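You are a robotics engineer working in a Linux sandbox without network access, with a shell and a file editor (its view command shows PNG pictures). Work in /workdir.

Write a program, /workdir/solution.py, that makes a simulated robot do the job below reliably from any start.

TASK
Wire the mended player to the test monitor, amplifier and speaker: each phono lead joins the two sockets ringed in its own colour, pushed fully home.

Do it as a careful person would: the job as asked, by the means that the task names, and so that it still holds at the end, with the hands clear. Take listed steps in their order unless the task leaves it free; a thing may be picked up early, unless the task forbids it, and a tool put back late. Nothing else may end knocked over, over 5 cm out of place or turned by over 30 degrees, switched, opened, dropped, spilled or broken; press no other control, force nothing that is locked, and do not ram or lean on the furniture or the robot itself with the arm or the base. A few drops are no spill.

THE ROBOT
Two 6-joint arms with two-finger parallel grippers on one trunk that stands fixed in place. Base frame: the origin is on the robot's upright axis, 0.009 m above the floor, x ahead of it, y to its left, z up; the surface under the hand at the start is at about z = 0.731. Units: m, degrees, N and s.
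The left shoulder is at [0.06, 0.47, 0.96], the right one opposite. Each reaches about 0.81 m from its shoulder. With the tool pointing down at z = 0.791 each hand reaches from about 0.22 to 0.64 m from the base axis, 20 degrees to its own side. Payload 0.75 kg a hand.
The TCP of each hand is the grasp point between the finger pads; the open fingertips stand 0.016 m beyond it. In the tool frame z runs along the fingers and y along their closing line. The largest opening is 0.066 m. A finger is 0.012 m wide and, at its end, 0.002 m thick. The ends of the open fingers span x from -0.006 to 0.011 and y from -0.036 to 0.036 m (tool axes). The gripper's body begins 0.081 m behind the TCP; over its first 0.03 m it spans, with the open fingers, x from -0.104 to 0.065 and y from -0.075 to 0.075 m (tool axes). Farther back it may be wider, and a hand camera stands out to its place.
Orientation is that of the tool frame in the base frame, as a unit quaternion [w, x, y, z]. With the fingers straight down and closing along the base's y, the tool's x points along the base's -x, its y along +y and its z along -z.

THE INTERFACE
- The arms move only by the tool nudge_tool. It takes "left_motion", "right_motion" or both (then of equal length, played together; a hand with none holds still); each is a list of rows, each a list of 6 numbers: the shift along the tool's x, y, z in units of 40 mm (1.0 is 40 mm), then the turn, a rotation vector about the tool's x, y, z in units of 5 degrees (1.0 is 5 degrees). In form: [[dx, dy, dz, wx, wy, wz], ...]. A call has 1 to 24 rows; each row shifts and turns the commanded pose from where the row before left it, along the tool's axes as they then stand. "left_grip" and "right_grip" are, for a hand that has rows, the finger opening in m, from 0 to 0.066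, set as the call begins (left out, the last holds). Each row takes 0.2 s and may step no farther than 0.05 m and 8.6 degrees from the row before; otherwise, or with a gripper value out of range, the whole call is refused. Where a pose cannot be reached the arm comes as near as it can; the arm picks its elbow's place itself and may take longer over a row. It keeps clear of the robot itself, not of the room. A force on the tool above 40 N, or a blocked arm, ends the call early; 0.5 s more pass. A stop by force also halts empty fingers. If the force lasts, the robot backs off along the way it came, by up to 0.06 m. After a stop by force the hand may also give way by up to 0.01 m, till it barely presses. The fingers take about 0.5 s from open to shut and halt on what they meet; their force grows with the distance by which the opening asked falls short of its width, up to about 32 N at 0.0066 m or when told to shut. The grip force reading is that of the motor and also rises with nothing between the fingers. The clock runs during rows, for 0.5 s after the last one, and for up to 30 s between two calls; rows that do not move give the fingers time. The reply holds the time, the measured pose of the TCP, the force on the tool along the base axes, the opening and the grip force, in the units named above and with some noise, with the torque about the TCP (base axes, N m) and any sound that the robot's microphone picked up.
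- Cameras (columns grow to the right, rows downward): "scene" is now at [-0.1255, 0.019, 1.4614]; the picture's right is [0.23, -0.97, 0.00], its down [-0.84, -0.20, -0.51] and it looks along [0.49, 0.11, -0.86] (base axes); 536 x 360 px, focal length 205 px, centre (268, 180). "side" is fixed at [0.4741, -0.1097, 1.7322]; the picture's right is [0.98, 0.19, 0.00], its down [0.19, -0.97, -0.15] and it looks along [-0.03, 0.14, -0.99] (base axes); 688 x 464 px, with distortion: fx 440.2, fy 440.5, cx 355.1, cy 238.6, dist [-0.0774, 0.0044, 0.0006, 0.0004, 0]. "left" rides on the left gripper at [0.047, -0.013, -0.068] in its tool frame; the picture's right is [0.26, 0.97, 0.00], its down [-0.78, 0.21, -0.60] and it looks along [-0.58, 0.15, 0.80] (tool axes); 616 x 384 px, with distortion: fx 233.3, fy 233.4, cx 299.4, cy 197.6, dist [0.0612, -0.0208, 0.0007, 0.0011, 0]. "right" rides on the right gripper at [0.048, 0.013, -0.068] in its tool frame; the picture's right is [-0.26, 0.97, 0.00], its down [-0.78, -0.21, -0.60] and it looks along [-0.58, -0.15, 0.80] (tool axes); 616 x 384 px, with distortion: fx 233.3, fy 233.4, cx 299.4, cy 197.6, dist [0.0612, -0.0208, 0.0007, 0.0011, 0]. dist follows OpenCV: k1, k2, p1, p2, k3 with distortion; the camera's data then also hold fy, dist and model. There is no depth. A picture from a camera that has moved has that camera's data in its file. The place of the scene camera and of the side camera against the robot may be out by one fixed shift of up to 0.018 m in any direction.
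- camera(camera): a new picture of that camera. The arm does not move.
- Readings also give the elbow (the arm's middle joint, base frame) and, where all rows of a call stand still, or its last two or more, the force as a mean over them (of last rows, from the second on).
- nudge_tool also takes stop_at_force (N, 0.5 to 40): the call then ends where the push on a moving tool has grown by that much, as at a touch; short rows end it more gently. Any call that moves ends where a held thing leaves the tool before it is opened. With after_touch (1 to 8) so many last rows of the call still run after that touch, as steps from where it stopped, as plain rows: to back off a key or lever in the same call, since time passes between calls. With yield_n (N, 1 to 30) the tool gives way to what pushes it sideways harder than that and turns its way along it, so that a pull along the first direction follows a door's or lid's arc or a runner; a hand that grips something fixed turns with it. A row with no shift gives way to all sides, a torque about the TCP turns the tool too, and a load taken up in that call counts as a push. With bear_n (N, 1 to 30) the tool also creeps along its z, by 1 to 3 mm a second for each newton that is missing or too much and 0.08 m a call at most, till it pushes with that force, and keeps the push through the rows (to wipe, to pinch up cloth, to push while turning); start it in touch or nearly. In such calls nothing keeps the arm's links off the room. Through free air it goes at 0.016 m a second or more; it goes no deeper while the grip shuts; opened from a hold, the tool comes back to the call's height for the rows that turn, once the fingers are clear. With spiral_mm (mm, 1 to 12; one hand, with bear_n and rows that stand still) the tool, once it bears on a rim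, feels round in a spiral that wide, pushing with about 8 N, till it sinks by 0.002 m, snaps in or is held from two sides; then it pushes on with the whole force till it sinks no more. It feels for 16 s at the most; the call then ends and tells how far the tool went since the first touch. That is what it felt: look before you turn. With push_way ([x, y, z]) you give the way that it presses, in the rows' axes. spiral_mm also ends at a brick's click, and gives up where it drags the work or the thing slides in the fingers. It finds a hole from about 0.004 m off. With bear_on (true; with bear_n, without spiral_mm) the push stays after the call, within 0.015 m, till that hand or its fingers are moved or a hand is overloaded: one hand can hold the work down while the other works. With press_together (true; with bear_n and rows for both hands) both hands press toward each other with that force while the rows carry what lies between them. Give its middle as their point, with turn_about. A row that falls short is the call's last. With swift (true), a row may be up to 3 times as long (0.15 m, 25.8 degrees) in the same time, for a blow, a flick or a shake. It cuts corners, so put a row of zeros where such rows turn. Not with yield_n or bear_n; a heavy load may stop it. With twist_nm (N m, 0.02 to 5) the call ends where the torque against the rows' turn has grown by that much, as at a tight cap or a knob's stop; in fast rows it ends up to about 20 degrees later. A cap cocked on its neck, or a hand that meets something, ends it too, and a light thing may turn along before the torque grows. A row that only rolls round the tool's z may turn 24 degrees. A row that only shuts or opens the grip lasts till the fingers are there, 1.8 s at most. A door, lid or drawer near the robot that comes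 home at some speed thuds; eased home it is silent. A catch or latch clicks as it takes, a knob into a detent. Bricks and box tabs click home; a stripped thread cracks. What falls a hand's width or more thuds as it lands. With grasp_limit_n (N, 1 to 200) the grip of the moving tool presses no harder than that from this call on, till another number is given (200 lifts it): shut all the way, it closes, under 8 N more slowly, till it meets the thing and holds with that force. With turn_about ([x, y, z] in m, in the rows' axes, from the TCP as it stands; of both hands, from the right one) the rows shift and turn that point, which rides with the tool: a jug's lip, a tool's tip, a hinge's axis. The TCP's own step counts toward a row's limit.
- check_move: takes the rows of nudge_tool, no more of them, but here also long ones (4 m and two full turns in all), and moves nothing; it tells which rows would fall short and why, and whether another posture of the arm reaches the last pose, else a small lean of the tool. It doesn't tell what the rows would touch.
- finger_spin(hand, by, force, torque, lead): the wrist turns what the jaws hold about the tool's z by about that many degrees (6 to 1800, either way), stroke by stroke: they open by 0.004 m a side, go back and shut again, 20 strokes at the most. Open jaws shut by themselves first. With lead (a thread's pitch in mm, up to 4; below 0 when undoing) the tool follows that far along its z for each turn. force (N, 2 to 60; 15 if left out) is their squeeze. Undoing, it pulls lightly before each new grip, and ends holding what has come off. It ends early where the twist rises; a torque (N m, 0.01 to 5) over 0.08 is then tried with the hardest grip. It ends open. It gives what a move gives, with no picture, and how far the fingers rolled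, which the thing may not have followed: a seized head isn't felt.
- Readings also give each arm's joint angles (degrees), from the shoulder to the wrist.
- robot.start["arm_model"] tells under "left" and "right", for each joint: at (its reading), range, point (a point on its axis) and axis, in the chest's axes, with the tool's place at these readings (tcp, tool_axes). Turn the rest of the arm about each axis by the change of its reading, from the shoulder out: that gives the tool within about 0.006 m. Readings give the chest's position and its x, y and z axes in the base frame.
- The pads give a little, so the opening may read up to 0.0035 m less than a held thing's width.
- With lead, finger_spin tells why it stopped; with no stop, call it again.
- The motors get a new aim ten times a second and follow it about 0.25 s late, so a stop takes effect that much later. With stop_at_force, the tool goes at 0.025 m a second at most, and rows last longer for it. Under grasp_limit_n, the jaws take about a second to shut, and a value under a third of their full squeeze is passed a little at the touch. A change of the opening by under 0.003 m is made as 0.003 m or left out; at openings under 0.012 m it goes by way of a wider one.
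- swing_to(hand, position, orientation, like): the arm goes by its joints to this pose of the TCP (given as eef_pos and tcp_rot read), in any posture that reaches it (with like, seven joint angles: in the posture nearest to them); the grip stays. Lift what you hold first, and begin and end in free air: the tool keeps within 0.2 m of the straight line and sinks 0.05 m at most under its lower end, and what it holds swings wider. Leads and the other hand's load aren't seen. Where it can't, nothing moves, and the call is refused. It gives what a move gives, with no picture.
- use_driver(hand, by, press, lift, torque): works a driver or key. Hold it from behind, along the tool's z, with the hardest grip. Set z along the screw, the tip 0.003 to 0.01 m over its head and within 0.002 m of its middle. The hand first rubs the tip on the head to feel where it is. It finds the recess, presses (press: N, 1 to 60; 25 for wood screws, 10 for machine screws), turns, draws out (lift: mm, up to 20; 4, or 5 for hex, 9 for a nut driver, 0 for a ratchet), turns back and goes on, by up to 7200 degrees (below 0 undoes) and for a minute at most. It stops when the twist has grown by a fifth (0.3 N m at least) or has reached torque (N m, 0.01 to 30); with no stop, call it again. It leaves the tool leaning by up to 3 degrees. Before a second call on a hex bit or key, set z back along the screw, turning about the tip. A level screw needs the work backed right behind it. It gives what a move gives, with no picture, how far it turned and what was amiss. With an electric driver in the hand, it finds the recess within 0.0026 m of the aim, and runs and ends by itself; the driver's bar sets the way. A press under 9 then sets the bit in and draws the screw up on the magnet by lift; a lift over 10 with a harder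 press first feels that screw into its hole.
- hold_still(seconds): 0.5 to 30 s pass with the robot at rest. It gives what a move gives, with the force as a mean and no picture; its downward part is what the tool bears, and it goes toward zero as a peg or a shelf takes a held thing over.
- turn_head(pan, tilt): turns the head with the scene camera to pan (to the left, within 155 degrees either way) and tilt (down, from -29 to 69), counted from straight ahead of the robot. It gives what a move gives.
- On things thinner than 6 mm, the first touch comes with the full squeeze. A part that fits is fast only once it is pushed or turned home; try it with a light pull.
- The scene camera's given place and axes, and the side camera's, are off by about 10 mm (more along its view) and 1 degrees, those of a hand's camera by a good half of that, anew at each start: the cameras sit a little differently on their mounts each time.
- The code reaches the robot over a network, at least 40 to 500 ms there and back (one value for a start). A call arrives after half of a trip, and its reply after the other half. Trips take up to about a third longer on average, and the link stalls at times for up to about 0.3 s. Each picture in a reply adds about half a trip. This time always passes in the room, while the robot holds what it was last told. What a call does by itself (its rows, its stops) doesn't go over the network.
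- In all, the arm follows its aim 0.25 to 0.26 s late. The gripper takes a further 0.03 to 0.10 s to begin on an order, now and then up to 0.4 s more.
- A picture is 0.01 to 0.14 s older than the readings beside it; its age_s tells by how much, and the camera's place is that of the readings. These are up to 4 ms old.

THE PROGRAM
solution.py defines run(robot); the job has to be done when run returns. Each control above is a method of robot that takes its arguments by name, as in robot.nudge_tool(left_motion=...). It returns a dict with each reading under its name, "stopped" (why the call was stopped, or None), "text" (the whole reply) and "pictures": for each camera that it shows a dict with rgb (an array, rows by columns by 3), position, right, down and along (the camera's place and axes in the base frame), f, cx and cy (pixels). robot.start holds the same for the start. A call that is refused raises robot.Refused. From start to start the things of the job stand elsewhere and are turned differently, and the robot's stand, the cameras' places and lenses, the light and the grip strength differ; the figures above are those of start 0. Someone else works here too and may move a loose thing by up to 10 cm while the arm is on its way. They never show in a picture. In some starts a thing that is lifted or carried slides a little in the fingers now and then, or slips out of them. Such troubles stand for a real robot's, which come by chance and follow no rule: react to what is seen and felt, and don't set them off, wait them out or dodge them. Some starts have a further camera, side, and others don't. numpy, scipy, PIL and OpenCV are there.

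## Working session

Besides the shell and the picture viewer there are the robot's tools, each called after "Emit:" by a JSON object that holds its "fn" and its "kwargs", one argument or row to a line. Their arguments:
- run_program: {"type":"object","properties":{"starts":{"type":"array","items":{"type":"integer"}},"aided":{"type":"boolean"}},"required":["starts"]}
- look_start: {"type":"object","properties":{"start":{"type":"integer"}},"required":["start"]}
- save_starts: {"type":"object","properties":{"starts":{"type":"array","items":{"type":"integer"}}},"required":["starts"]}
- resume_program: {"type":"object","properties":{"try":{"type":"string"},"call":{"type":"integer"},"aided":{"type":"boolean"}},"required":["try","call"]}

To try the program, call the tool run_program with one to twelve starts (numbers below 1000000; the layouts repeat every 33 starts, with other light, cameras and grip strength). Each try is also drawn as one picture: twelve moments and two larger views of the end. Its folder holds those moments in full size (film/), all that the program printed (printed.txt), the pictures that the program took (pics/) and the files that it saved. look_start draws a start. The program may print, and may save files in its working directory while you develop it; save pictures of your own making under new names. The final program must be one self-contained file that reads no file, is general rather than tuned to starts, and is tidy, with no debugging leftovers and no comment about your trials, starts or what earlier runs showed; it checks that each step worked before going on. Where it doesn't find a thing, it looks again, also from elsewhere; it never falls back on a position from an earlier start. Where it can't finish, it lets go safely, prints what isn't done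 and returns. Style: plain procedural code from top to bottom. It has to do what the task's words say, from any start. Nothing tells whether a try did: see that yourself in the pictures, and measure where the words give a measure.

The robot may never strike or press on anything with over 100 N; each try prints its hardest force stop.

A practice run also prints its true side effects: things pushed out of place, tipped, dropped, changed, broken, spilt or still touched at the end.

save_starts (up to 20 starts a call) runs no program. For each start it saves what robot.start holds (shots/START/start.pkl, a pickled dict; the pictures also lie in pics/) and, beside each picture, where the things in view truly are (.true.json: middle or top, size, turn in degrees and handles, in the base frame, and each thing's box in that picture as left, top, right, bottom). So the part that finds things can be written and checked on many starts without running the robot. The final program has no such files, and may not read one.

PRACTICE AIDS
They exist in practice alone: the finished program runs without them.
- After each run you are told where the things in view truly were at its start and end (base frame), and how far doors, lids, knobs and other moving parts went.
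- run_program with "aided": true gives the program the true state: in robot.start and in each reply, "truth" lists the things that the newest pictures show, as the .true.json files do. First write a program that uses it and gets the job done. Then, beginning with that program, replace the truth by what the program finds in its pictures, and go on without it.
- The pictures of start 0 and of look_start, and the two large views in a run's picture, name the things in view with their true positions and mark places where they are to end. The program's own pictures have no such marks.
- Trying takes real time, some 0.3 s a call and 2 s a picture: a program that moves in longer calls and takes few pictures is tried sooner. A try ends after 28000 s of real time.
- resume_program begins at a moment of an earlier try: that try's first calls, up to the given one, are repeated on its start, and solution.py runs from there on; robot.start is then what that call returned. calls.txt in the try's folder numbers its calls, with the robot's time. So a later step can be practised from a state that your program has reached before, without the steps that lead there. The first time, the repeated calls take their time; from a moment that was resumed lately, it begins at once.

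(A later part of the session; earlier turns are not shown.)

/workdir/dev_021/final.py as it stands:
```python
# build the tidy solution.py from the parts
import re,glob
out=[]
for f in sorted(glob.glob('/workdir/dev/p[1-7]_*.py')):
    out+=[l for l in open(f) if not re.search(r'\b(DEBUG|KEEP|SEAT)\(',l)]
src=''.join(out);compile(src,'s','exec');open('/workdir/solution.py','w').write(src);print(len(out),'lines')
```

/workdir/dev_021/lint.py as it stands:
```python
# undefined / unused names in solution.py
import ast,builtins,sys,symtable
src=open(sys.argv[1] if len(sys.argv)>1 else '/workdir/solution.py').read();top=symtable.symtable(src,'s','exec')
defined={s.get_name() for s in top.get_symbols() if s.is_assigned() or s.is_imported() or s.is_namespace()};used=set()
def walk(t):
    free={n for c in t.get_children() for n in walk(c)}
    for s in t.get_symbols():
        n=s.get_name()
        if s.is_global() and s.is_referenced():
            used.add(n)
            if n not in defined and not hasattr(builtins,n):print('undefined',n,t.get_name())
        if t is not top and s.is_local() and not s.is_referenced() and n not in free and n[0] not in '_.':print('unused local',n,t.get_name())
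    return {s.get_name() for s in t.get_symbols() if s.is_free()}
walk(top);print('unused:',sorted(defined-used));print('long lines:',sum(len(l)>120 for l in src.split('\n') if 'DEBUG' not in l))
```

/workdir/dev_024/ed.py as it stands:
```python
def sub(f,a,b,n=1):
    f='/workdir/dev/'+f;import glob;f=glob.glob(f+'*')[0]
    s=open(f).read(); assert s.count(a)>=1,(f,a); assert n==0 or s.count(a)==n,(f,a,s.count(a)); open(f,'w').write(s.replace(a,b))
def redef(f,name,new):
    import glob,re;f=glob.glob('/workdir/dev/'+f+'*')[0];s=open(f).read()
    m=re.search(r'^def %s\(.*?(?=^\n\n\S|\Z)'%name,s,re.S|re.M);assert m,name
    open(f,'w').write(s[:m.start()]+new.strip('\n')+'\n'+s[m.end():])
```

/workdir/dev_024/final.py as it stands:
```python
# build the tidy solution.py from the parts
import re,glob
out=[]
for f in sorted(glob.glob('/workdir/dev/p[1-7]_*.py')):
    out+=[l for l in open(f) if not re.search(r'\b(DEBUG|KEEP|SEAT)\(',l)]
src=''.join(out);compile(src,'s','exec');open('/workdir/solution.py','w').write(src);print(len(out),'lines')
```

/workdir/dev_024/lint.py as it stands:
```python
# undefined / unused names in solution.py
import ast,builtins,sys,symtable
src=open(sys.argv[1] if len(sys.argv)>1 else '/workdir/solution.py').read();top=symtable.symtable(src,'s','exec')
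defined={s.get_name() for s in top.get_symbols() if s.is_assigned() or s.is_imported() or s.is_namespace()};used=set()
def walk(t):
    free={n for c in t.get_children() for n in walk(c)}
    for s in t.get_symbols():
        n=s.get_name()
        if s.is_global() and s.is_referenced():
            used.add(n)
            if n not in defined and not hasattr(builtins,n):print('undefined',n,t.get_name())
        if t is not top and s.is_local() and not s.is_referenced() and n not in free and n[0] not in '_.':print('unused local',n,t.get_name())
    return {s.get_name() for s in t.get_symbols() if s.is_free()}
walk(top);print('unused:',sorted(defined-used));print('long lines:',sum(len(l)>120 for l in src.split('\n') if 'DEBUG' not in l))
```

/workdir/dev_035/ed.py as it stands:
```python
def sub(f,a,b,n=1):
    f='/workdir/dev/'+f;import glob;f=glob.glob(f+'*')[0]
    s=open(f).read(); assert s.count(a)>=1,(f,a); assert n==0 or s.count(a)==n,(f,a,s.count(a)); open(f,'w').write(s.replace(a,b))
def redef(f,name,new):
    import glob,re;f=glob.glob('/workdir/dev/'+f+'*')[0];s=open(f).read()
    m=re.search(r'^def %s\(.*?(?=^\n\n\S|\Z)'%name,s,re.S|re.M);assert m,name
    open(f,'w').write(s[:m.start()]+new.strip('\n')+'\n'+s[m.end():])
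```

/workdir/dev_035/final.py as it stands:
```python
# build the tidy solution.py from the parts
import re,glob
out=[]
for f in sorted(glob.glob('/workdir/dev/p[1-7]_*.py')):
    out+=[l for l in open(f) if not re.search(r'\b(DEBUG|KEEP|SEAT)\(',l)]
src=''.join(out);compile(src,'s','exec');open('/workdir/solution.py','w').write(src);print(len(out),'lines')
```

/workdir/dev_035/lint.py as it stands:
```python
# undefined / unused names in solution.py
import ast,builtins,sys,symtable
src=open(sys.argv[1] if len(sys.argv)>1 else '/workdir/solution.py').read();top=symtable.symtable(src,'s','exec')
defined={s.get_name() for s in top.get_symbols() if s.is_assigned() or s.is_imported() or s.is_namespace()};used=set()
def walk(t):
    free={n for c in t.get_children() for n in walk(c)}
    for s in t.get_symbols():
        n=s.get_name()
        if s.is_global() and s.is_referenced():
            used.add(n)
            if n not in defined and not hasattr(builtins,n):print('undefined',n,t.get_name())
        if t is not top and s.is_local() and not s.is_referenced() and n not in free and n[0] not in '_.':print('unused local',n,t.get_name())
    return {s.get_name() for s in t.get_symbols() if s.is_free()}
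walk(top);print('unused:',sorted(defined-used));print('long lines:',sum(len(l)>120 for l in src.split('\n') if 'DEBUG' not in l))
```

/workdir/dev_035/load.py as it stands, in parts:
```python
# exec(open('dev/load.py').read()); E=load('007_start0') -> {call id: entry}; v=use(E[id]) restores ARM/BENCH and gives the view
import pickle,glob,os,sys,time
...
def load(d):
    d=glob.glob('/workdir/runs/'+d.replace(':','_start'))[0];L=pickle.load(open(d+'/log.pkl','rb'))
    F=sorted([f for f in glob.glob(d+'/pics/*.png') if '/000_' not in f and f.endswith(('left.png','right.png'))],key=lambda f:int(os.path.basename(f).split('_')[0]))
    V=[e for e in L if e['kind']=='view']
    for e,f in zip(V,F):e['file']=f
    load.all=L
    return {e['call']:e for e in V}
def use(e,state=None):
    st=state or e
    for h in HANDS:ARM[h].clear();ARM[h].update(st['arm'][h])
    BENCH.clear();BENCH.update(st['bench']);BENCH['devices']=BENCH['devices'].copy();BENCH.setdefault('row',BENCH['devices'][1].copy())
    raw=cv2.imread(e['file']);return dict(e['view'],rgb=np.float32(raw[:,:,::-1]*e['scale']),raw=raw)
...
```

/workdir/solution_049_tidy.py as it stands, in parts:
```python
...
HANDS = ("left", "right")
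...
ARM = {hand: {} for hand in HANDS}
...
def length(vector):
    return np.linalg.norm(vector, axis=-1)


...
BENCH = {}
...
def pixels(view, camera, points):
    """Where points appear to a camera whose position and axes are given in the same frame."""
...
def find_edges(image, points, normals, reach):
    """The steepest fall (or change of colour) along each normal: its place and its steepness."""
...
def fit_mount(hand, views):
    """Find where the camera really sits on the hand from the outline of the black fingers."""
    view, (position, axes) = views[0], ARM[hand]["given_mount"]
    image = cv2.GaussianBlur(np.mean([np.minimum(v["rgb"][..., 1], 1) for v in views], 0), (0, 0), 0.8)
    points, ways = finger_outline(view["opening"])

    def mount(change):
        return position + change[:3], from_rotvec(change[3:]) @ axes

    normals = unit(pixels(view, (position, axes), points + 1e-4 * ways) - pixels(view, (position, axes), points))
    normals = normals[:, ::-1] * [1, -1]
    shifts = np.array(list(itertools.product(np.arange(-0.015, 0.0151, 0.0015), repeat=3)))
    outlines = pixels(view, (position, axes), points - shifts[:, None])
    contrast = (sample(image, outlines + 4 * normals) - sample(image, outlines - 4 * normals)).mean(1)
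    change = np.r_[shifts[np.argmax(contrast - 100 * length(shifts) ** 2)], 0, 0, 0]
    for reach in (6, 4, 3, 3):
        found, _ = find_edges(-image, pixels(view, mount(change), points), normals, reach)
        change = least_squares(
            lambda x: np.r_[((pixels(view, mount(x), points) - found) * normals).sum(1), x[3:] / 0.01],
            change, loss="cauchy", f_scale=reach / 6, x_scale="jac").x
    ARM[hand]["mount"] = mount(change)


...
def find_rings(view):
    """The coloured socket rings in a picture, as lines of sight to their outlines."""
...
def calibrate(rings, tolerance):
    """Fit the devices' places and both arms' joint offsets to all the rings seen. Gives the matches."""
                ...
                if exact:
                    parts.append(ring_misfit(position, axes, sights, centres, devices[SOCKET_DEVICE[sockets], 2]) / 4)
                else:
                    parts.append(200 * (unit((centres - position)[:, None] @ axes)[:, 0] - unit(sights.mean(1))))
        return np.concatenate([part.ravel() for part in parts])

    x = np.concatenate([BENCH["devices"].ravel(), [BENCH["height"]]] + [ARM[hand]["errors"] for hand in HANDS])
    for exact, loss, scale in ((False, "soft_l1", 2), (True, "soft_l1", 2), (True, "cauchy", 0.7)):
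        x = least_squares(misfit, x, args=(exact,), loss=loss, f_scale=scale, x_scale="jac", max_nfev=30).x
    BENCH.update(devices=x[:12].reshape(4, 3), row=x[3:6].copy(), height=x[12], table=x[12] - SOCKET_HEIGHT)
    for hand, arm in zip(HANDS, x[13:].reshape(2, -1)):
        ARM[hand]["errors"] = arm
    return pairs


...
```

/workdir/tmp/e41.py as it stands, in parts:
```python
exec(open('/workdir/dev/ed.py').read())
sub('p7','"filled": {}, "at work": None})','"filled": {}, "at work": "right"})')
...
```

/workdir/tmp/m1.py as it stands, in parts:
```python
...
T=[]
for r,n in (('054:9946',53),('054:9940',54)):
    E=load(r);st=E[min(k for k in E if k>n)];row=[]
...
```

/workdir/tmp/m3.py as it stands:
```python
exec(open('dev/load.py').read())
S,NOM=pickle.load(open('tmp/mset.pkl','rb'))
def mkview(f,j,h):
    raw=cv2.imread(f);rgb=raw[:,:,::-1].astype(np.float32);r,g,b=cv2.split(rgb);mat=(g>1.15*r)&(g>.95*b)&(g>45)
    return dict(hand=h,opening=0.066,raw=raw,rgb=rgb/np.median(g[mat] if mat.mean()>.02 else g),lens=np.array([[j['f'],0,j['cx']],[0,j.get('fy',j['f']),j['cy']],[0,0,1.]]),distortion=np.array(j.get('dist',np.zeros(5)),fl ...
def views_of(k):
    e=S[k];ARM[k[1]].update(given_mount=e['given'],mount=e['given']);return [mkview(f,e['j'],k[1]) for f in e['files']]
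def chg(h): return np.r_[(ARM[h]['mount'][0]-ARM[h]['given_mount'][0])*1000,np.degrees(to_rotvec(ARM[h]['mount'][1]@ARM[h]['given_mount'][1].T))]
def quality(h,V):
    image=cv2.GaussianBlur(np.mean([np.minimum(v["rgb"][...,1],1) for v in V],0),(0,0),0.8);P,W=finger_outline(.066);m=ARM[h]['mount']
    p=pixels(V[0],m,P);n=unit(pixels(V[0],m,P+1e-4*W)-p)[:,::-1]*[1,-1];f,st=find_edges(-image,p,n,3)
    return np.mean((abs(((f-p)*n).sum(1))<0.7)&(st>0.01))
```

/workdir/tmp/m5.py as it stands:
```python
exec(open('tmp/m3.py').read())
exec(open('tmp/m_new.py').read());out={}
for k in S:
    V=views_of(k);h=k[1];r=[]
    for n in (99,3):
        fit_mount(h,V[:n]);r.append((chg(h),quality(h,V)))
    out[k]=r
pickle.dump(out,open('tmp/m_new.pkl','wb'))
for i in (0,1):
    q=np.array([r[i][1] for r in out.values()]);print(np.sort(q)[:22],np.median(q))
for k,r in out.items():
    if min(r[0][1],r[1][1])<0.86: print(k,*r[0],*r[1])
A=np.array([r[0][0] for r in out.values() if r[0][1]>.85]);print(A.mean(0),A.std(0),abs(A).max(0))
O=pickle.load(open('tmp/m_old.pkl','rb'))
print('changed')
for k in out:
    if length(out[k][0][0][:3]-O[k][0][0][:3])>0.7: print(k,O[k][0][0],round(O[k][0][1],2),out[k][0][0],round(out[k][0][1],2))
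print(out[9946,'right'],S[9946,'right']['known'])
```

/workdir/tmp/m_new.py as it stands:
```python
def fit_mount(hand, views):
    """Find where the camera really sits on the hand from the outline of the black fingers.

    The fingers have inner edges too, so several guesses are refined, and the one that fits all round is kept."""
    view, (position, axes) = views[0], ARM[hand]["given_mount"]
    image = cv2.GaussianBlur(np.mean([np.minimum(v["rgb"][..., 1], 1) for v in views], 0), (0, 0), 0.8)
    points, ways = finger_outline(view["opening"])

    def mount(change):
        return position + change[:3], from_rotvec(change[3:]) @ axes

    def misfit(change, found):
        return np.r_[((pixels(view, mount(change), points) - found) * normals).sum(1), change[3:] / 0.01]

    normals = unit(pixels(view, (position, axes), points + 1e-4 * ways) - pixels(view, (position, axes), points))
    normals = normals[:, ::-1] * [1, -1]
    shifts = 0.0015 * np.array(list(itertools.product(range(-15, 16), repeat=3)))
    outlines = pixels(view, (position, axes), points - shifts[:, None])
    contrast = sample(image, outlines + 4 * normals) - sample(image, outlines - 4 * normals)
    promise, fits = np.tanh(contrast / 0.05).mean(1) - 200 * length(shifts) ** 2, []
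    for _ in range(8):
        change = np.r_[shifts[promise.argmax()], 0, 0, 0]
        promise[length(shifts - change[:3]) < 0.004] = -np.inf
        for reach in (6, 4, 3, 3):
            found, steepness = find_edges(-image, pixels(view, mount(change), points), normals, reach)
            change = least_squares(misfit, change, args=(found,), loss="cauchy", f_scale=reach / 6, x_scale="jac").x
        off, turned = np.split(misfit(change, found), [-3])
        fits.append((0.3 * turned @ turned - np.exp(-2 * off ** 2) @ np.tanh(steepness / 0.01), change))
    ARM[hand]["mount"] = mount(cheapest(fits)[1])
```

View /workdir/tmp/a.png

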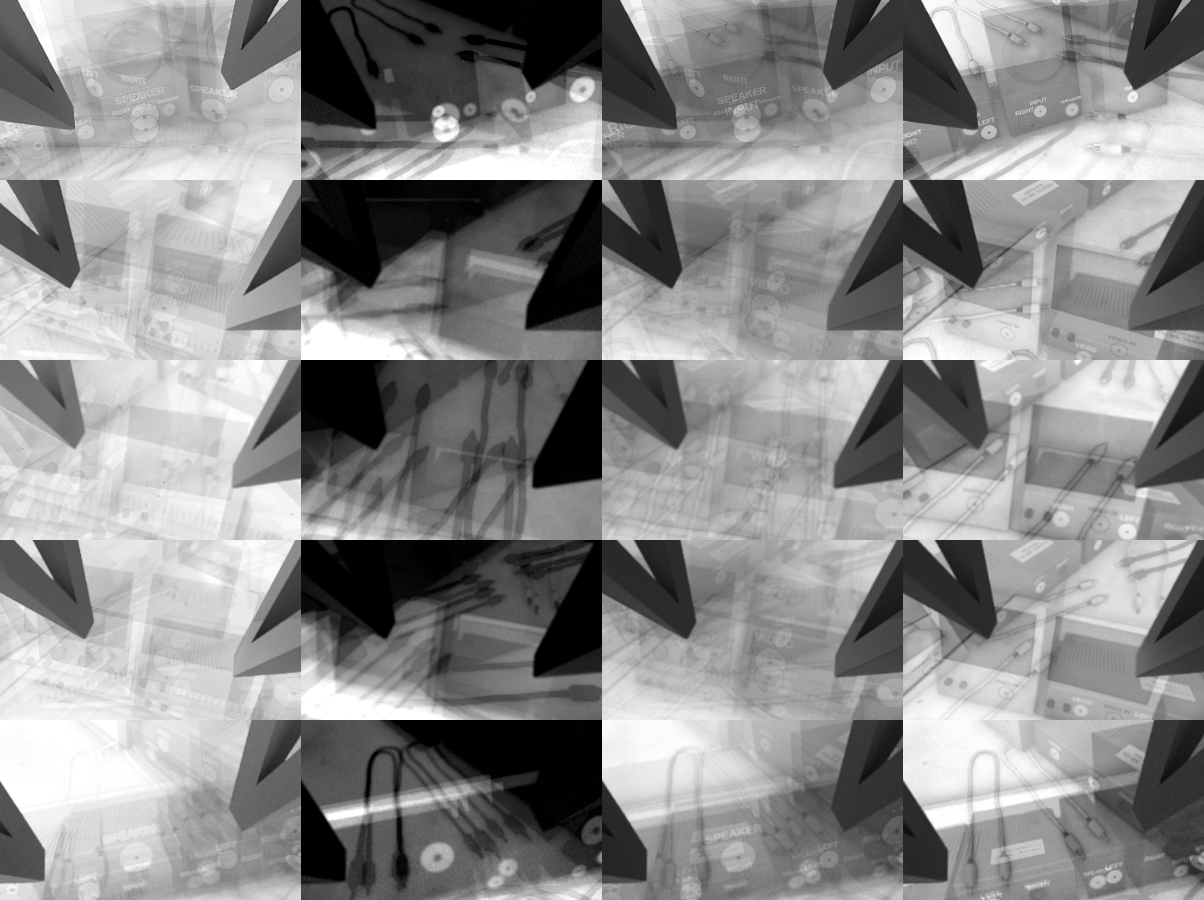

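```bash
cd /workdir && python3 - <<'E'
s=open('tmp/m_new.py').read()
s=s.replace('''    image = cv2.GaussianBlur(np.mean([np.minimum(v["rgb"][..., 1], 1) for v in views], 0), (0, 0), 0.8)
''','''    # Over many pictures, what lies behind the fingers is brighter or greener than they are.
    red, green, _ = np.moveaxis([each["rgb"] for each in views], -1, 0)
    image = cv2.GaussianBlur(np.minimum(green + 3 * np.maximum(green - red, 0), 2).mean(0), (0, 0), 0.8)
''').replace('contrast / 0.05','contrast / 0.1').replace('steepness / 0.01','steepness / 0.02')
open('tmp/m_new.py','w').write(s)
s=open('tmp/m3.py').read().replace('np.minimum(v["rgb"][...,1],1)','np.minimum(v["rgb"][...,1]+3*np.maximum(v["rgb"][...,1]-v["rgb"][...,0],0),2)')
open('tmp/m3.py','w').write(s)
E
cat >> tmp/m5.py <<'E'
D=np.array([out[k][0][0]-O[k][0][0] for k in out if O[k][0][1]>.95]);print('bias',np.median(D,0),D.std(0))
D=np.array([length(out[k][0][0][:3]-out[k][1][0][:3]) for k in out]);print('3 vs all',np.sort(D)[-8:])
E
time python3 tmp/m5.py | cut -c1-200
```

```text
[0.66 0.66 0.82 0.82 0.82 0.82 0.82 0.82 0.84 0.84 0.84 0.87 0.87 0.88 0.91 0.93 0.93 0.93 0.93 0.93 0.93 0.94] 1.0
[0.69 0.82 0.84 0.85 0.85 0.9  0.9  0.91 0.93 0.93 0.93 0.93 0.93 0.93 0.93 0.93 0.94 0.94 0.94 0.94 0.94 0.96] 1.0
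(1021, 'left') [ 0.87 -5.   -5.69 -0.24  0.05  0.08] 0.6617647058823529 [ 0.87 -4.69 -6.25 -0.15  0.01  0.22] 1.0
(11, 'left') [ 2.96 -1.    1.93  0.03 -0.52  0.43] 0.8235294117647058 [ 2.36 -2.65  1.88 -0.49 -0.48 -0.44] 0.9852941176470589
(178, 'left') [-6.77  3.44  5.45  0.16  0.05  0.11] 0.8235294117647058 [-6.92  2.67  5.41 -0.13  0.04 -0.27] 1.0
(211, 'left') [-1.61 -0.08  6.92  0.3   0.04 -0.41] 0.8235294117647058 [-2.02 -1.25  6.85 -0.13  0.14 -1.01] 1.0
(211, 'right') [-2.53  4.1   0.12  0.09  0.19 -0.32] 0.8382352941176471 [-2.99  5.31  0.23  0.53  0.18  0.33] 0.9852941176470589
(128, 'left') [ 2.4   2.28  3.45  0.05 -0.07  0.3 ] 0.6617647058823529 [ 2.26  1.63  3.28 -0.21 -0.23  0.02] 1.0
(2030, 'left') [-1.27  2.59  1.92  0.01 -0.3  -0.13] 0.8382352941176471 [-1.42  1.73  2.01 -0.35 -0.36 -0.51] 1.0
(3015, 'left') [-1.1   5.94 -2.3   0.78  0.14  0.4 ] 0.8235294117647058 [-1.34  4.4  -2.3   0.17  0.11 -0.25] 1.0
(3024, 'left') [ 2.74  0.4  -2.85  0.61 -0.28 -0.11] 0.8235294117647058 [ 2.33 -0.88 -2.87  0.14 -0.23 -0.69] 1.0
(138, 'right') [-4.19  6.93  5.01  0.23 -0.44  0.38] 0.8382352941176471 [-4.4   7.51  5.13  0.45 -0.5   0.71] 1.0
(305, 'left') [ 2.51 -0.83 -3.58 -0.52 -0.27  0.15] 0.8676470588235294 [ 2.15 -2.47 -3.09 -1.14 -0.21 -0.6 ] 0.8529411764705882
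(344, 'right') [-10.11  -3.49   8.49   0.71  -0.19  -0.21] 0.8823529411764706 [-10.2   -2.86   8.68   0.98  -0.07   0.12] 0.8382352941176471
(9921, 'left') [ 3.47  2.51 -8.19  0.11  0.51 -0.13] 0.8235294117647058 [ 2.8   0.41 -8.25 -0.62  0.64 -1.04] 1.0
(9928, 'right') [-2.98  4.21  7.25  0.3   0.23 -0.07] 0.9852941176470589 [-2.65  4.14  6.8   0.35  0.12 -0.08] 0.6911764705882353
(9931, 'left') [ 4.28  1.53  2.76 -1.48  0.05 -0.33] 1.0 [ 3.89  0.24  2.98 -2.04  0.3  -0.89] 0.8529411764705882
(9961, 'left') [ 4.16  1.84 -7.44  0.   -0.35 -0.44] 1.0 [ 4.22  2.55 -7.56  0.23 -0.24 -0.11] 0.8235294117647058
[ 1.34  0.56 -1.59 -0.08 -0.08 -0.02] [4.86 3.41 5.93 0.38 0.27 0.37] [20.98 10.57 15.77  1.48  1.15  0.89]
changed
(77, 'left') [ 8.25 -3.97 -8.08  0.04 -0.1  -0.33] 1.0 [ 8.92 -3.75 -8.39  0.14 -0.48 -0.19] 1.0
(90, 'left') [-6.82  4.51 -1.8  -0.42  0.42 -0.4 ] 1.0 [-6.69  5.2  -2.02 -0.12  0.41 -0.12] 1.0
(1003, 'left') [ 4.4  -1.95 -2.11 -0.36  0.08 -0.75] 0.85 [ 5.51 -0.93 -2.95 -0.03 -0.5  -0.2 ] 1.0
(1006, 'right') [ 8.12  1.61 -1.54 -0.02  0.13  0.45] 0.88 [ 8.16  2.25 -1.98  0.26  0.17  0.62] 1.0
(11, 'left') [ 1.85 -2.54  2.22 -0.42 -0.15 -0.47] 1.0 [ 2.96 -1.    1.93  0.03 -0.52  0.43] 0.82
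(178, 'left') [-7.02  2.69  5.58 -0.13  0.1  -0.27] 1.0 [-6.77  3.44  5.45  0.16  0.05  0.11] 0.82
(211, 'left') [-2.22 -1.15  7.15 -0.09  0.24 -1.01] 1.0 [-1.61 -0.08  6.92  0.3   0.04 -0.41] 0.82
(211, 'right') [-3.22  4.76  0.25  0.28  0.38  0.14] 1.0 [-2.53  4.1   0.12  0.09  0.19 -0.32] 0.84
(110, 'left') [-3.14  1.11  3.39 -0.33  0.71 -0.73] 0.99 [-2.45  1.62  3.16 -0.12  0.19 -0.47] 1.0
(128, 'left') [ 1.99  1.65  3.41 -0.19 -0.05 -0.  ] 1.0 [ 2.4   2.28  3.45  0.05 -0.07  0.3 ] 0.66
(2015, 'left') [ 4.19 -0.48 -4.77 -0.    0.5  -0.23] 0.97 [ 4.83  0.02 -4.79  0.14  0.15  0.07] 0.96
(2024, 'left') [ 1.77  4.38  0.25 -0.6   0.14 -0.64] 1.0 [ 2.1   4.91 -0.13 -0.39 -0.05 -0.39] 1.0
(2030, 'left') [-1.63  1.67  2.08 -0.36 -0.2  -0.55] 1.0 [-1.27  2.59  1.92  0.01 -0.3  -0.13] 0.84
(3015, 'left') [-1.34  4.45 -2.19  0.2   0.09 -0.24] 1.0 [-1.1   5.94 -2.3   0.78  0.14  0.4 ] 0.82
(3015, 'right') [ 1.54 -2.17 -1.66 -0.01  0.5  -0.05] 0.94 [ 2.28 -1.86 -1.69  0.03 -0.03  0.1 ] 1.0
(3024, 'left') [ 2.03 -0.89 -2.46  0.16 -0.05 -0.77] 1.0 [ 2.74  0.4  -2.85  0.61 -0.28 -0.11] 0.82
(138, 'right') [-4.76  7.54  5.23  0.49 -0.21  0.73] 1.0 [-4.19  6.93  5.01  0.23 -0.44  0.38] 0.84
(21, 'left') [ 3.21 -1.88  2.09  0.01 -0.03  1.67] 0.82 [ 4.56 -6.46 -3.45 -0.17 -0.11  0.16] 0.99
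(305, 'left') [ 1.98 -1.66 -3.28 -0.83 -0.07 -0.28] 0.96 [ 2.51 -0.83 -3.58 -0.52 -0.27  0.15] 0.87
(308, 'left') [ 2.56  5.21 -3.41 -0.21  0.02  0.93] 0.74 [  4.77   0.34 -11.03  -0.57  -0.02  -0.44] 1.0
(3108, 'right') [-7.35 -1.08  1.05  0.84 -0.25  0.48] 1.0 [-7.26 -1.91  0.66  0.44 -0.16  0.15] 0.87
(341, 'right') [ 4.45  3.82 -7.18 -0.02 -0.06 -0.45] 0.94 [ 5.26  4.07 -7.11  0.05 -0.62 -0.42] 0.97
(9921, 'left') [ 2.65  0.57 -7.9  -0.54  0.7  -1.04] 1.0 [ 3.47  2.51 -8.19  0.11  0.51 -0.13] 0.82
(9905, 'left') [-0.62 -3.7   3.98  0.16  0.02  0.5 ] 0.68 [ 0.8  -7.83 -1.3  -0.07 -0.2  -0.65] 0.96
(9923, 'left') [-2.71  4.5   2.16 -0.83  0.79 -0.62] 0.96 [-1.92  5.35  1.9  -0.51  0.19 -0.2 ] 0.99
(9901, 'left') [-2.45  3.04 -2.72 -0.68  0.28 -0.4 ] 0.96 [-2.07  3.58 -3.06 -0.45  0.06 -0.17] 0.99
(9910, 'left') [-2.05  2.41 -5.54 -1.07  0.67  0.42] 0.99 [-1.88  3.02 -6.   -0.81  0.62  0.68] 1.0
(9913, 'right') [ 6.25  2.83 -7.29 -0.74 -0.32  0.08] 0.93 [ 7.01  3.36 -7.12 -0.59 -0.88  0.27] 0.97
(9916, 'right') [-1.45  0.84 -4.62  0.25  0.21 -1.09] 0.96 [-1.32  1.5  -4.89  0.55  0.13 -0.89] 1.0
(9940, 'left') [-4.88  0.05 -1.89 -1.3   0.54 -0.  ] 0.74 [-2.48 -3.25 -8.92 -0.85  0.06 -0.74] 0.91
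(9946, 'right') [13.04 12.41 -1.02  1.63 -0.09  4.19] 0.81 [ 20.98   3.84 -15.34   0.05  -0.29   0.01] 1.0
(9949, 'left') [ 3.41 -1.   -4.66 -0.19  0.2  -0.64] 0.93 [ 3.93 -0.5  -5.22  0.01 -0.07 -0.37] 0.97
(9952, 'left') [ 0.39 -0.72 -1.06 -0.36  0.88 -0.26] 1.0 [ 1.25 -0.12 -1.14 -0.19  0.37  0.09] 0.99
[(array([ 20.98,   3.84, -15.34,   0.05,  -0.29,   0.01]), np.float64(1.0)), (array([ 20.97,   3.81, -15.89,   0.19,  -0.15,  -0.13]), np.float64(0.9117647058823529))] True
bias [ 0.22  0.14 -0.16  0.05 -0.13  0.06] [0.16 0.3  0.12 0.12 0.1  0.14]
3 vs all [1.24 1.31 1.35 1.37 1.56 1.75 1.76 2.21]
real	2m58.714s
user	2m49.200s
sys	0m11.495s
```

```bash
cd /workdir && python3 - <<'E'
s=open('tmp/m_new.py').read()
s=s.replace("for reach in (6, 4, 3, 3):","for reach, scale in ((6, 3), (4, 1.2), (3, 0.5), (3, 0.5)):").replace("f_scale=reach / 6","f_scale=scale").replace("4 * normals","3 * normals")
open('tmp/m_new.py','w').write(s)
E
sed -i 's/>0.7: print/>1.3: print/' tmp/m5.py; time python3 tmp/m5.py | cut -c1-170
```

```text
[0.82 0.82 0.88 0.9  0.91 0.91 0.93 0.93 0.93 0.94 0.94 0.96 0.96 0.96 0.96 0.97 0.97 0.97 0.97 0.97 0.97 0.97] 1.0
[0.65 0.82 0.84 0.85 0.88 0.9  0.9  0.91 0.91 0.93 0.93 0.93 0.93 0.93 0.93 0.93 0.94 0.94 0.94 0.94 0.96 0.96] 1.0
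(73, 'right') [ 7.46 -2.71 -7.37  0.   -0.13 -0.69] 0.8235294117647058 [ 6.97 -1.09 -7.45  0.53 -0.07  0.03] 0.9852941176470589
(13, 'left') [ 1.42 -5.01 -9.2   0.06  0.44  0.25] 0.8235294117647058 [ 1.03 -5.87 -9.13 -0.23  0.53 -0.19] 1.0
(305, 'left') [ 2.39 -1.39 -3.5  -0.73 -0.32 -0.12] 0.9705882352941176 [ 2.15 -2.47 -3.09 -1.14 -0.22 -0.61] 0.8529411764705882
(344, 'right') [-10.11  -3.49   8.49   0.71  -0.19  -0.21] 0.8823529411764706 [-10.2   -2.83   8.69   0.99  -0.07   0.13] 0.8382352941176471
(9911, 'right') [ 2.95 -0.27 -8.29  0.08 -0.38 -0.03] 1.0 [ 2.83 -0.25 -8.08  0.08 -0.03 -0.  ] 0.6470588235294118
(9929, 'right') [-3.23 -0.52  0.97  0.18  0.52 -0.19] 0.9705882352941176 [-3.08 -1.1   0.92 -0.01  0.54 -0.52] 0.8235294117647058
[ 1.22  0.63 -1.44 -0.08 -0.08 -0.03] [4.82 3.39 5.89 0.38 0.27 0.38] [20.97 10.56 15.77  1.49  1.14  0.97]
changed
(73, 'right') [ 6.71 -1.06 -7.27  0.52  0.08  0.1 ] 1.0 [ 7.46 -2.71 -7.37  0.   -0.13 -0.69] 0.82
(1003, 'left') [ 4.4  -1.95 -2.11 -0.36  0.08 -0.75] 0.85 [ 5.42 -0.9  -3.01 -0.01 -0.44 -0.19] 1.0
(21, 'left') [ 3.21 -1.88  2.09  0.01 -0.03  1.67] 0.82 [ 4.55 -6.47 -3.46 -0.17 -0.11  0.16] 0.99
(308, 'left') [ 2.56  5.21 -3.41 -0.21  0.02  0.93] 0.74 [  4.76   0.34 -11.03  -0.57  -0.01  -0.44] 1.0
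(9905, 'left') [-0.62 -3.7   3.98  0.16  0.02  0.5 ] 0.68 [ 0.76 -7.84 -1.31 -0.07 -0.17 -0.66] 0.96
(9923, 'left') [-2.71  4.5   2.16 -0.83  0.79 -0.62] 0.96 [-2.06  5.83  1.75 -0.3   0.4  -0.01] 0.99
(9940, 'left') [-4.88  0.05 -1.89 -1.3   0.54 -0.  ] 0.74 [-2.48 -3.26 -8.91 -0.85  0.06 -0.75] 0.91
(9946, 'right') [13.04 12.41 -1.02  1.63 -0.09  4.19] 0.81 [ 20.97   3.84 -15.34   0.05  -0.28   0.01] 1.0
[(array([ 20.97,   3.84, -15.34,   0.05,  -0.28,   0.01]), np.float64(1.0)), (array([ 20.97,   3.82, -15.9 ,   0.19,  -0.14,  -0.13]), np.float64(0.9117647058823529))] Tr
bias [ 0.21  0.14 -0.16  0.05 -0.13  0.07] [0.14 0.22 0.11 0.09 0.09 0.1 ]
3 vs all [0.82 0.88 0.93 0.96 1.05 1.07 1.17 1.69]
real	2m46.201s
user	2m38.194s
sys	0m11.002s
```

```bash
cd /workdir && cat > tmp/m7.py <<'E'
exec(open('tmp/m3.py').read())
s=open('tmp/m_new.py').read().replace("        fits.append(","        if len(fits)<1: print(off.round(1).reshape(2,-1)[:,::2],steepness.round(2).reshape(2,-1)[:,::2],sep='\\n')\n        fits.append(")+"    print([(round(c,1),round(x[1]*1000,1)) for c,x in fits])\n"
exec(s)
for k in [(73,'right'),(13,'left')]:
    V=views_of(k);print([os.path.basename(f)[:3] for f in S[k]['files']]);fit_mount(k[1],V)
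E
python3 tmp/m7.py | sed 's/np.float64//g' | cut -c1-200
```

```text
['012', '016', '019', '037', '040']
[[-0.2 -0.1 -0.2 -0.1 -0.2 -0.3 -0.2  0.1  0.2  0.4  0.2 -0.  -0.  -0.1 -0.2 -0.6 -0.1]
 [-0.  -0.2 -0.1  0.  -0.2  0.1 -0.1  0.2  0.2 -0.   0.  -0.  -0.  -0.1 -0.   0.   0.2]]
[[0.58 0.56 0.48 0.5  0.39 0.27 0.23 0.28 0.31 0.31 0.21 0.12 0.13 0.22 0.24 0.22 0.19]
 [0.28 0.31 0.23 0.24 0.2  0.06 0.11 0.13 0.14 0.12 0.13 0.2  0.18 0.17 0.13 0.11 0.12]]
[((-63.3), (-1.0)), ((-63.2), (-1.0)), ((-43.1), (5.6)), ((-49.4), (-7.1)), ((-43.6), (5.5)), ((-43.3), (5.5)), ((-64.9), (-2.7)), ((-35.6), (-3.2))]
['002', '006', '008', '020', '022', '025', '027', '030']
[[ 0.1 -0.  -0.  -0.  -0.2 -0.1 -0.2  0.1  0.1  0.1  0.   0.3  0.2 -0.1 -0.2 -0.1 -0.1]
 [-0.   0.  -0.1 -0.  -0.1 -0.1 -0.1  0.1  0.   0.2 -0.  -0.1 -0.2 -0.  -0.   0.  -0. ]]
[[0.23 0.24 0.27 0.26 0.23 0.23 0.24 0.28 0.31 0.31 0.32 0.24 0.17 0.18 0.15 0.1  0.1 ]
 [0.35 0.37 0.35 0.29 0.26 0.25 0.23 0.23 0.2  0.23 0.24 0.24 0.25 0.29 0.29 0.32 0.32]]
[((-65.0), (-5.4)), ((-64.9), (-5.4)), ((-64.8), (-5.4)), ((-51.9), (-1.2)), ((-65.5), (-5.0)), ((-40.5), (-8.2)), ((-40.9), (-8.1)), ((-42.7), (-3.1))]
```

```bash
cd /workdir && python3 - <<'E'
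s=open('tmp/m_new.py').read()
s=s.replace("            found, steepness = find_edges","            found, _ = find_edges").replace("        off, turned =","        found, steepness = find_edges(-image, pixels(view, mount(change), points), normals, 3)\n        off, turned =")
open('tmp/m_new.py','w').write(s)
E
time python3 tmp/m5.py | cut -c1-170; sed -n 93,102p dev/p3_plugs.py; sed -n 294,302p dev/p3_plugs.py
```

```text
[0.88 0.91 0.93 0.93 0.93 0.93 0.94 0.94 0.96 0.96 0.96 0.96 0.97 0.97 0.97 0.97 0.97 0.97 0.97 0.97 0.97 0.97] 1.0
[0.84 0.85 0.9  0.9  0.91 0.93 0.93 0.93 0.93 0.93 0.93 0.93 0.93 0.94 0.94 0.94 0.96 0.96 0.96 0.96 0.96 0.96] 1.0
(305, 'left') [ 2.38 -1.4  -3.5  -0.73 -0.32 -0.12] 0.9705882352941176 [ 2.15 -2.47 -3.09 -1.14 -0.22 -0.61] 0.8529411764705882
(344, 'right') [-10.11  -3.5    8.49   0.71  -0.19  -0.21] 0.8823529411764706 [-10.2   -2.83   8.69   0.99  -0.07   0.13] 0.8382352941176471
[ 1.24  0.59 -1.49 -0.08 -0.08 -0.04] [4.81 3.4  5.9  0.39 0.28 0.38] [20.97 10.57 15.77  1.48  1.14  0.97]
changed
(1003, 'left') [ 4.4  -1.95 -2.11 -0.36  0.08 -0.75] 0.85 [ 5.47 -0.93 -2.97 -0.03 -0.47 -0.21] 1.0
(21, 'left') [ 3.21 -1.88  2.09  0.01 -0.03  1.67] 0.82 [ 4.56 -6.47 -3.46 -0.17 -0.11  0.16] 0.99
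(308, 'left') [ 2.56  5.21 -3.41 -0.21  0.02  0.93] 0.74 [  4.76   0.34 -11.03  -0.57  -0.01  -0.44] 1.0
(9905, 'left') [-0.62 -3.7   3.98  0.16  0.02  0.5 ] 0.68 [ 0.76 -7.84 -1.31 -0.07 -0.17 -0.66] 0.96
(9940, 'left') [-4.88  0.05 -1.89 -1.3   0.54 -0.  ] 0.74 [-2.48 -3.27 -8.91 -0.86  0.06 -0.75] 0.91
(9946, 'right') [13.04 12.41 -1.02  1.63 -0.09  4.19] 0.81 [ 20.97   3.85 -15.34   0.05  -0.28   0.01] 1.0
[(array([ 20.97,   3.85, -15.34,   0.05,  -0.28,   0.01]), np.float64(1.0)), (array([ 20.98,   3.8 , -15.89,   0.19,  -0.15,  -0.14]), np.float64(0.9117647058823529))] Tr
bias [ 0.22  0.14 -0.16  0.05 -0.13  0.07] [0.13 0.14 0.11 0.07 0.1  0.06]
3 vs all [0.65 0.67 0.7  0.74 0.87 0.93 1.06 1.16]
            outline = pixels(view, camera, points)
            normals = unit(pixels(view, camera, points + 1e-4 * ways) - outline)[:, ::-1] * [1, -1]
            clear = sample(visible(view), outline + np.multiply.outer([0, 2], normals)).min(0) > 0
            span = max(round(reach * view["lens"][0, 0] / length(plug["centre"] - camera[0])), 3)
            found, steepness = find_edges(edge_image(view, plug["colour"]), outline, normals, span)
            edges.append((find_edges(view["rgb"], found, normals, 2)[0], normals, clear & (steepness > 0.05)))
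            in_sight += max(clear.sum(), 20)
        x = least_squares(lambda x: np.r_[misfit(x), 0.5 * x / spread], x,
                          loss="soft_l1", f_scale=0.5, x_scale="jac", max_nfev=8).x
    return dict(plug, centre=pose(x)[0], axis=pose(x)[1], halo=plug["halo"] + x[5],
        for (view, _), camera, mask in zip(shots, cameras, masks):
            points = outline(x, view, camera)
            normals = unit(outline(x, view, camera, 0.001) - points)
            found, steepness = find_edges(edge_image(view, SOCKET_COLOUR[socket]), points, normals, reach)
            edges.append((find_edges(strength(view["rgb"], SOCKET_COLOUR[socket]), found, normals, 2)[0], normals,
                          (sample(mask, np.array([points, found])).min(0) > 0) & (steepness > 0.04)))
        x = least_squares(lambda x: np.concatenate(misfits(x) + [x / [0.004, 0.004, 0.002, 0.0003, swivel]]),
                          x, loss="soft_l1", f_scale=0.4, x_scale="jac", max_nfev=10).x
    return min(np.sum(abs(misfit) < 0.7) for misfit in misfits(x)), place + x[:3] @ frame, yaw + x[4]
real	3m11.611s
user	2m56.745s
sys	0m14.812s
```

```bash
cd /workdir && rm -rf dev_050 && cp -r dev dev_050 && python3 - <<'E'
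exec(open('/workdir/dev/ed.py').read())
redef('p2','fit_mount',open('tmp/m_new.py').read().replace('0.0015 * np.array','0.0017 * np.array'))
E
cat > tmp/m8.py <<'E'
exec(open('dev/load.py').read())
DEBUG=print
for r,n in (('054:9946',53),('054:9940',54)):
    E=load(r);st=E[max(k for k in E if k<=n)];VV=[use(e,st) for k,e in E.items() if k<=n]
    for h in HANDS:
        print(h,'view-arm tcp',np.max([length(e['view']['tcp']-e['arm'][h]['tcp']) for k,e in E.items() if k<=n and e['view']['hand']==h])*1000)
        fit_mount(h,[v for v in VV if v['hand']==h])
    calibrate([x for v in VV for x in find_rings(v)],0.04)
    for h in HANDS: print(h,ARM[h]['errors']*np.repeat([57.3,57.3,1000,57.3],3),(ARM[h]['mount'][0]-ARM[h]['given_mount'][0])*1000)
    print(BENCH['devices'].ravel()*1000,BENCH['table'])
E
python3 tmp/m8.py
```

```text
left view-arm tcp 0.4950980266694677
right view-arm tcp 0.7670039792199074
calibrate 100 94 0.3474292828080061
left [-1.53 -0.01  0.17  4.03  0.93 -0.75  7.57 -6.62 -2.47  0.25 -0.05 -0.03] [ 3.46 -3.32  2.95]
right [  0.63   1.21  -0.25  -2.68  -4.9    1.68 -13.78  -3.22   5.6   -0.22  -0.07   0.05] [ 20.83   3.84 -15.48]
[ 498.6   278.42   98.51  516.13   49.15   73.12  534.28 -205.44   69.27  546.84 -394.48   61.66] 0.7459899702007731
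left view-arm tcp 0.5407504626458596
right view-arm tcp 0.6231384993864127
calibrate 92 86 0.25794561302796604
left [-0.25 -0.05 -0.43 -0.02  2.11  2.31  6.84  0.07 -0.76  0.39  0.1   0.04] [-2.41 -3.21 -8.98]
right [-1.18 -0.1  -0.2   3.38  1.22  0.89  1.26 -2.74  1.79 -0.1  -0.26  0.04] [ 2.7  10.57  4.54]
[ 489.37  268.76  -81.94  470.66   39.6   -78.16  450.37 -214.43  -77.4   426.26 -406.67 -118.24] 0.7470985052649762
```

```bash
cd /workdir && python3 dev/final.py && python3 dev/lint.py | grep -v "unused local"; cp solution.py solution_056.py; printf 'def run(robot):\n    robot.hold_still(seconds=20)\n' > solution.py
```

```text
1875 lines
unused: ['run']
long lines: 0
```

Emit:
{"fn": "run_program", "kwargs": {
  "starts": [3042],
  "aided": true
}}

```text
start 3042: the program ran to its end; ended at 21 s after 1 calls; force stops 0; side effects: screen cloth is still touched; picture: runs/055_start3042/film.png
truly, at the start (base frame, m): yellow phono lead middle [0.188, 0.137, 0.734]; yellow phono plug middle [0.278, 0.03, 0.738], turned 48.0 degrees; yellow phono plug middle [0.307, 0.063, 0.738], turned 45.0 degrees; white phono lead middle [0.456, 0.101, 0.734]; white phono plug middle [0.464, -0.038, 0.738], turned -166.0 degrees; white phono plug middle [0.507, -0.028, 0.738], turned -167.0 degrees; red phono lead middle [0.64, -0.234, 0.734]; red phono plug middle [0.543, -0.135, 0.738], turned 33.0 degrees; red phono plug middle [0.578, -0.109, 0.738], turned -141.0 degrees; blue phono lead middle [0.432, -0.229, 0.734]; blue phono plug middle [0.331, -0.133, 0.738], turned -142.0 degrees; blue phono plug middle [0.366, -0.106, 0.738], turned -142.0 degrees; test monitor middle [0.394, 0.343, 0.828], turned -46.0 degrees; mended player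 middle [0.568, 0.173, 0.766], turned -50.0 degrees
truly, at the end (base frame, m): yellow phono lead middle [0.188, 0.137, 0.734]; yellow phono plug middle [0.278, 0.03, 0.738], turned 48.0 degrees; yellow phono plug middle [0.307, 0.063, 0.738], turned 45.0 degrees; white phono lead middle [0.456, 0.101, 0.734]; white phono plug middle [0.464, -0.038, 0.738], turned -166.0 degrees; white phono plug middle [0.507, -0.028, 0.738], turned -167.0 degrees; red phono lead middle [0.64, -0.234, 0.734]; red phono plug middle [0.543, -0.135, 0.738], turned 33.0 degrees; red phono plug middle [0.578, -0.109, 0.738], turned -141.0 degrees; blue phono lead middle [0.432, -0.229, 0.734]; blue phono plug middle [0.331, -0.133, 0.738], turned -142.0 degrees; blue phono plug middle [0.366, -0.106, 0.738], turned -142.0 degrees; test monitor middle [0.394, 0.343, 0.828], turned -46.0 degrees; mended player middle [0.568, 0.173, 0.766], turned -50.0 degrees
```

```bash
cd /workdir && cp solution_056.py solution.py && diff solution_050.py solution.py | grep '^>' | cut -c3-
```

```text
    """Find where the camera really sits on the hand from the outline of the black fingers.

    The fingers have inner edges too, so several guesses are refined, and the one that fits all round is kept."""
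    # Over many pictures, what lies behind the fingers is brighter or greener than they are.
    red, green, _ = np.moveaxis([each["rgb"] for each in views], -1, 0)
    image = cv2.GaussianBlur(np.minimum(green + 3 * np.maximum(green - red, 0), 2).mean(0), (0, 0), 0.8)
    def misfit(change, found):
        return np.r_[((pixels(view, mount(change), points) - found) * normals).sum(1), change[3:] / 0.01]

    shifts = 0.0017 * np.array(list(itertools.product(range(-15, 16), repeat=3)))
    contrast = sample(image, outlines + 3 * normals) - sample(image, outlines - 3 * normals)
    promise, fits = np.tanh(contrast / 0.1).mean(1) - 200 * length(shifts) ** 2, []
    for _ in range(8):
        change = np.r_[shifts[promise.argmax()], 0, 0, 0]
        promise[length(shifts - change[:3]) < 0.004] = -np.inf
        for reach, scale in ((6, 3), (4, 1.2), (3, 0.5), (3, 0.5)):
            found, _ = find_edges(-image, pixels(view, mount(change), points), normals, reach)
            change = least_squares(misfit, change, args=(found,), loss="cauchy", f_scale=scale, x_scale="jac").x
        found, steepness = find_edges(-image, pixels(view, mount(change), points), normals, 3)
        off, turned = np.split(misfit(change, found), [-3])
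        fits.append((0.3 * turned @ turned - np.exp(-2 * off ** 2) @ np.tanh(steepness / 0.02), change))
    ARM[hand]["mount"] = mount(cheapest(fits)[1])
```

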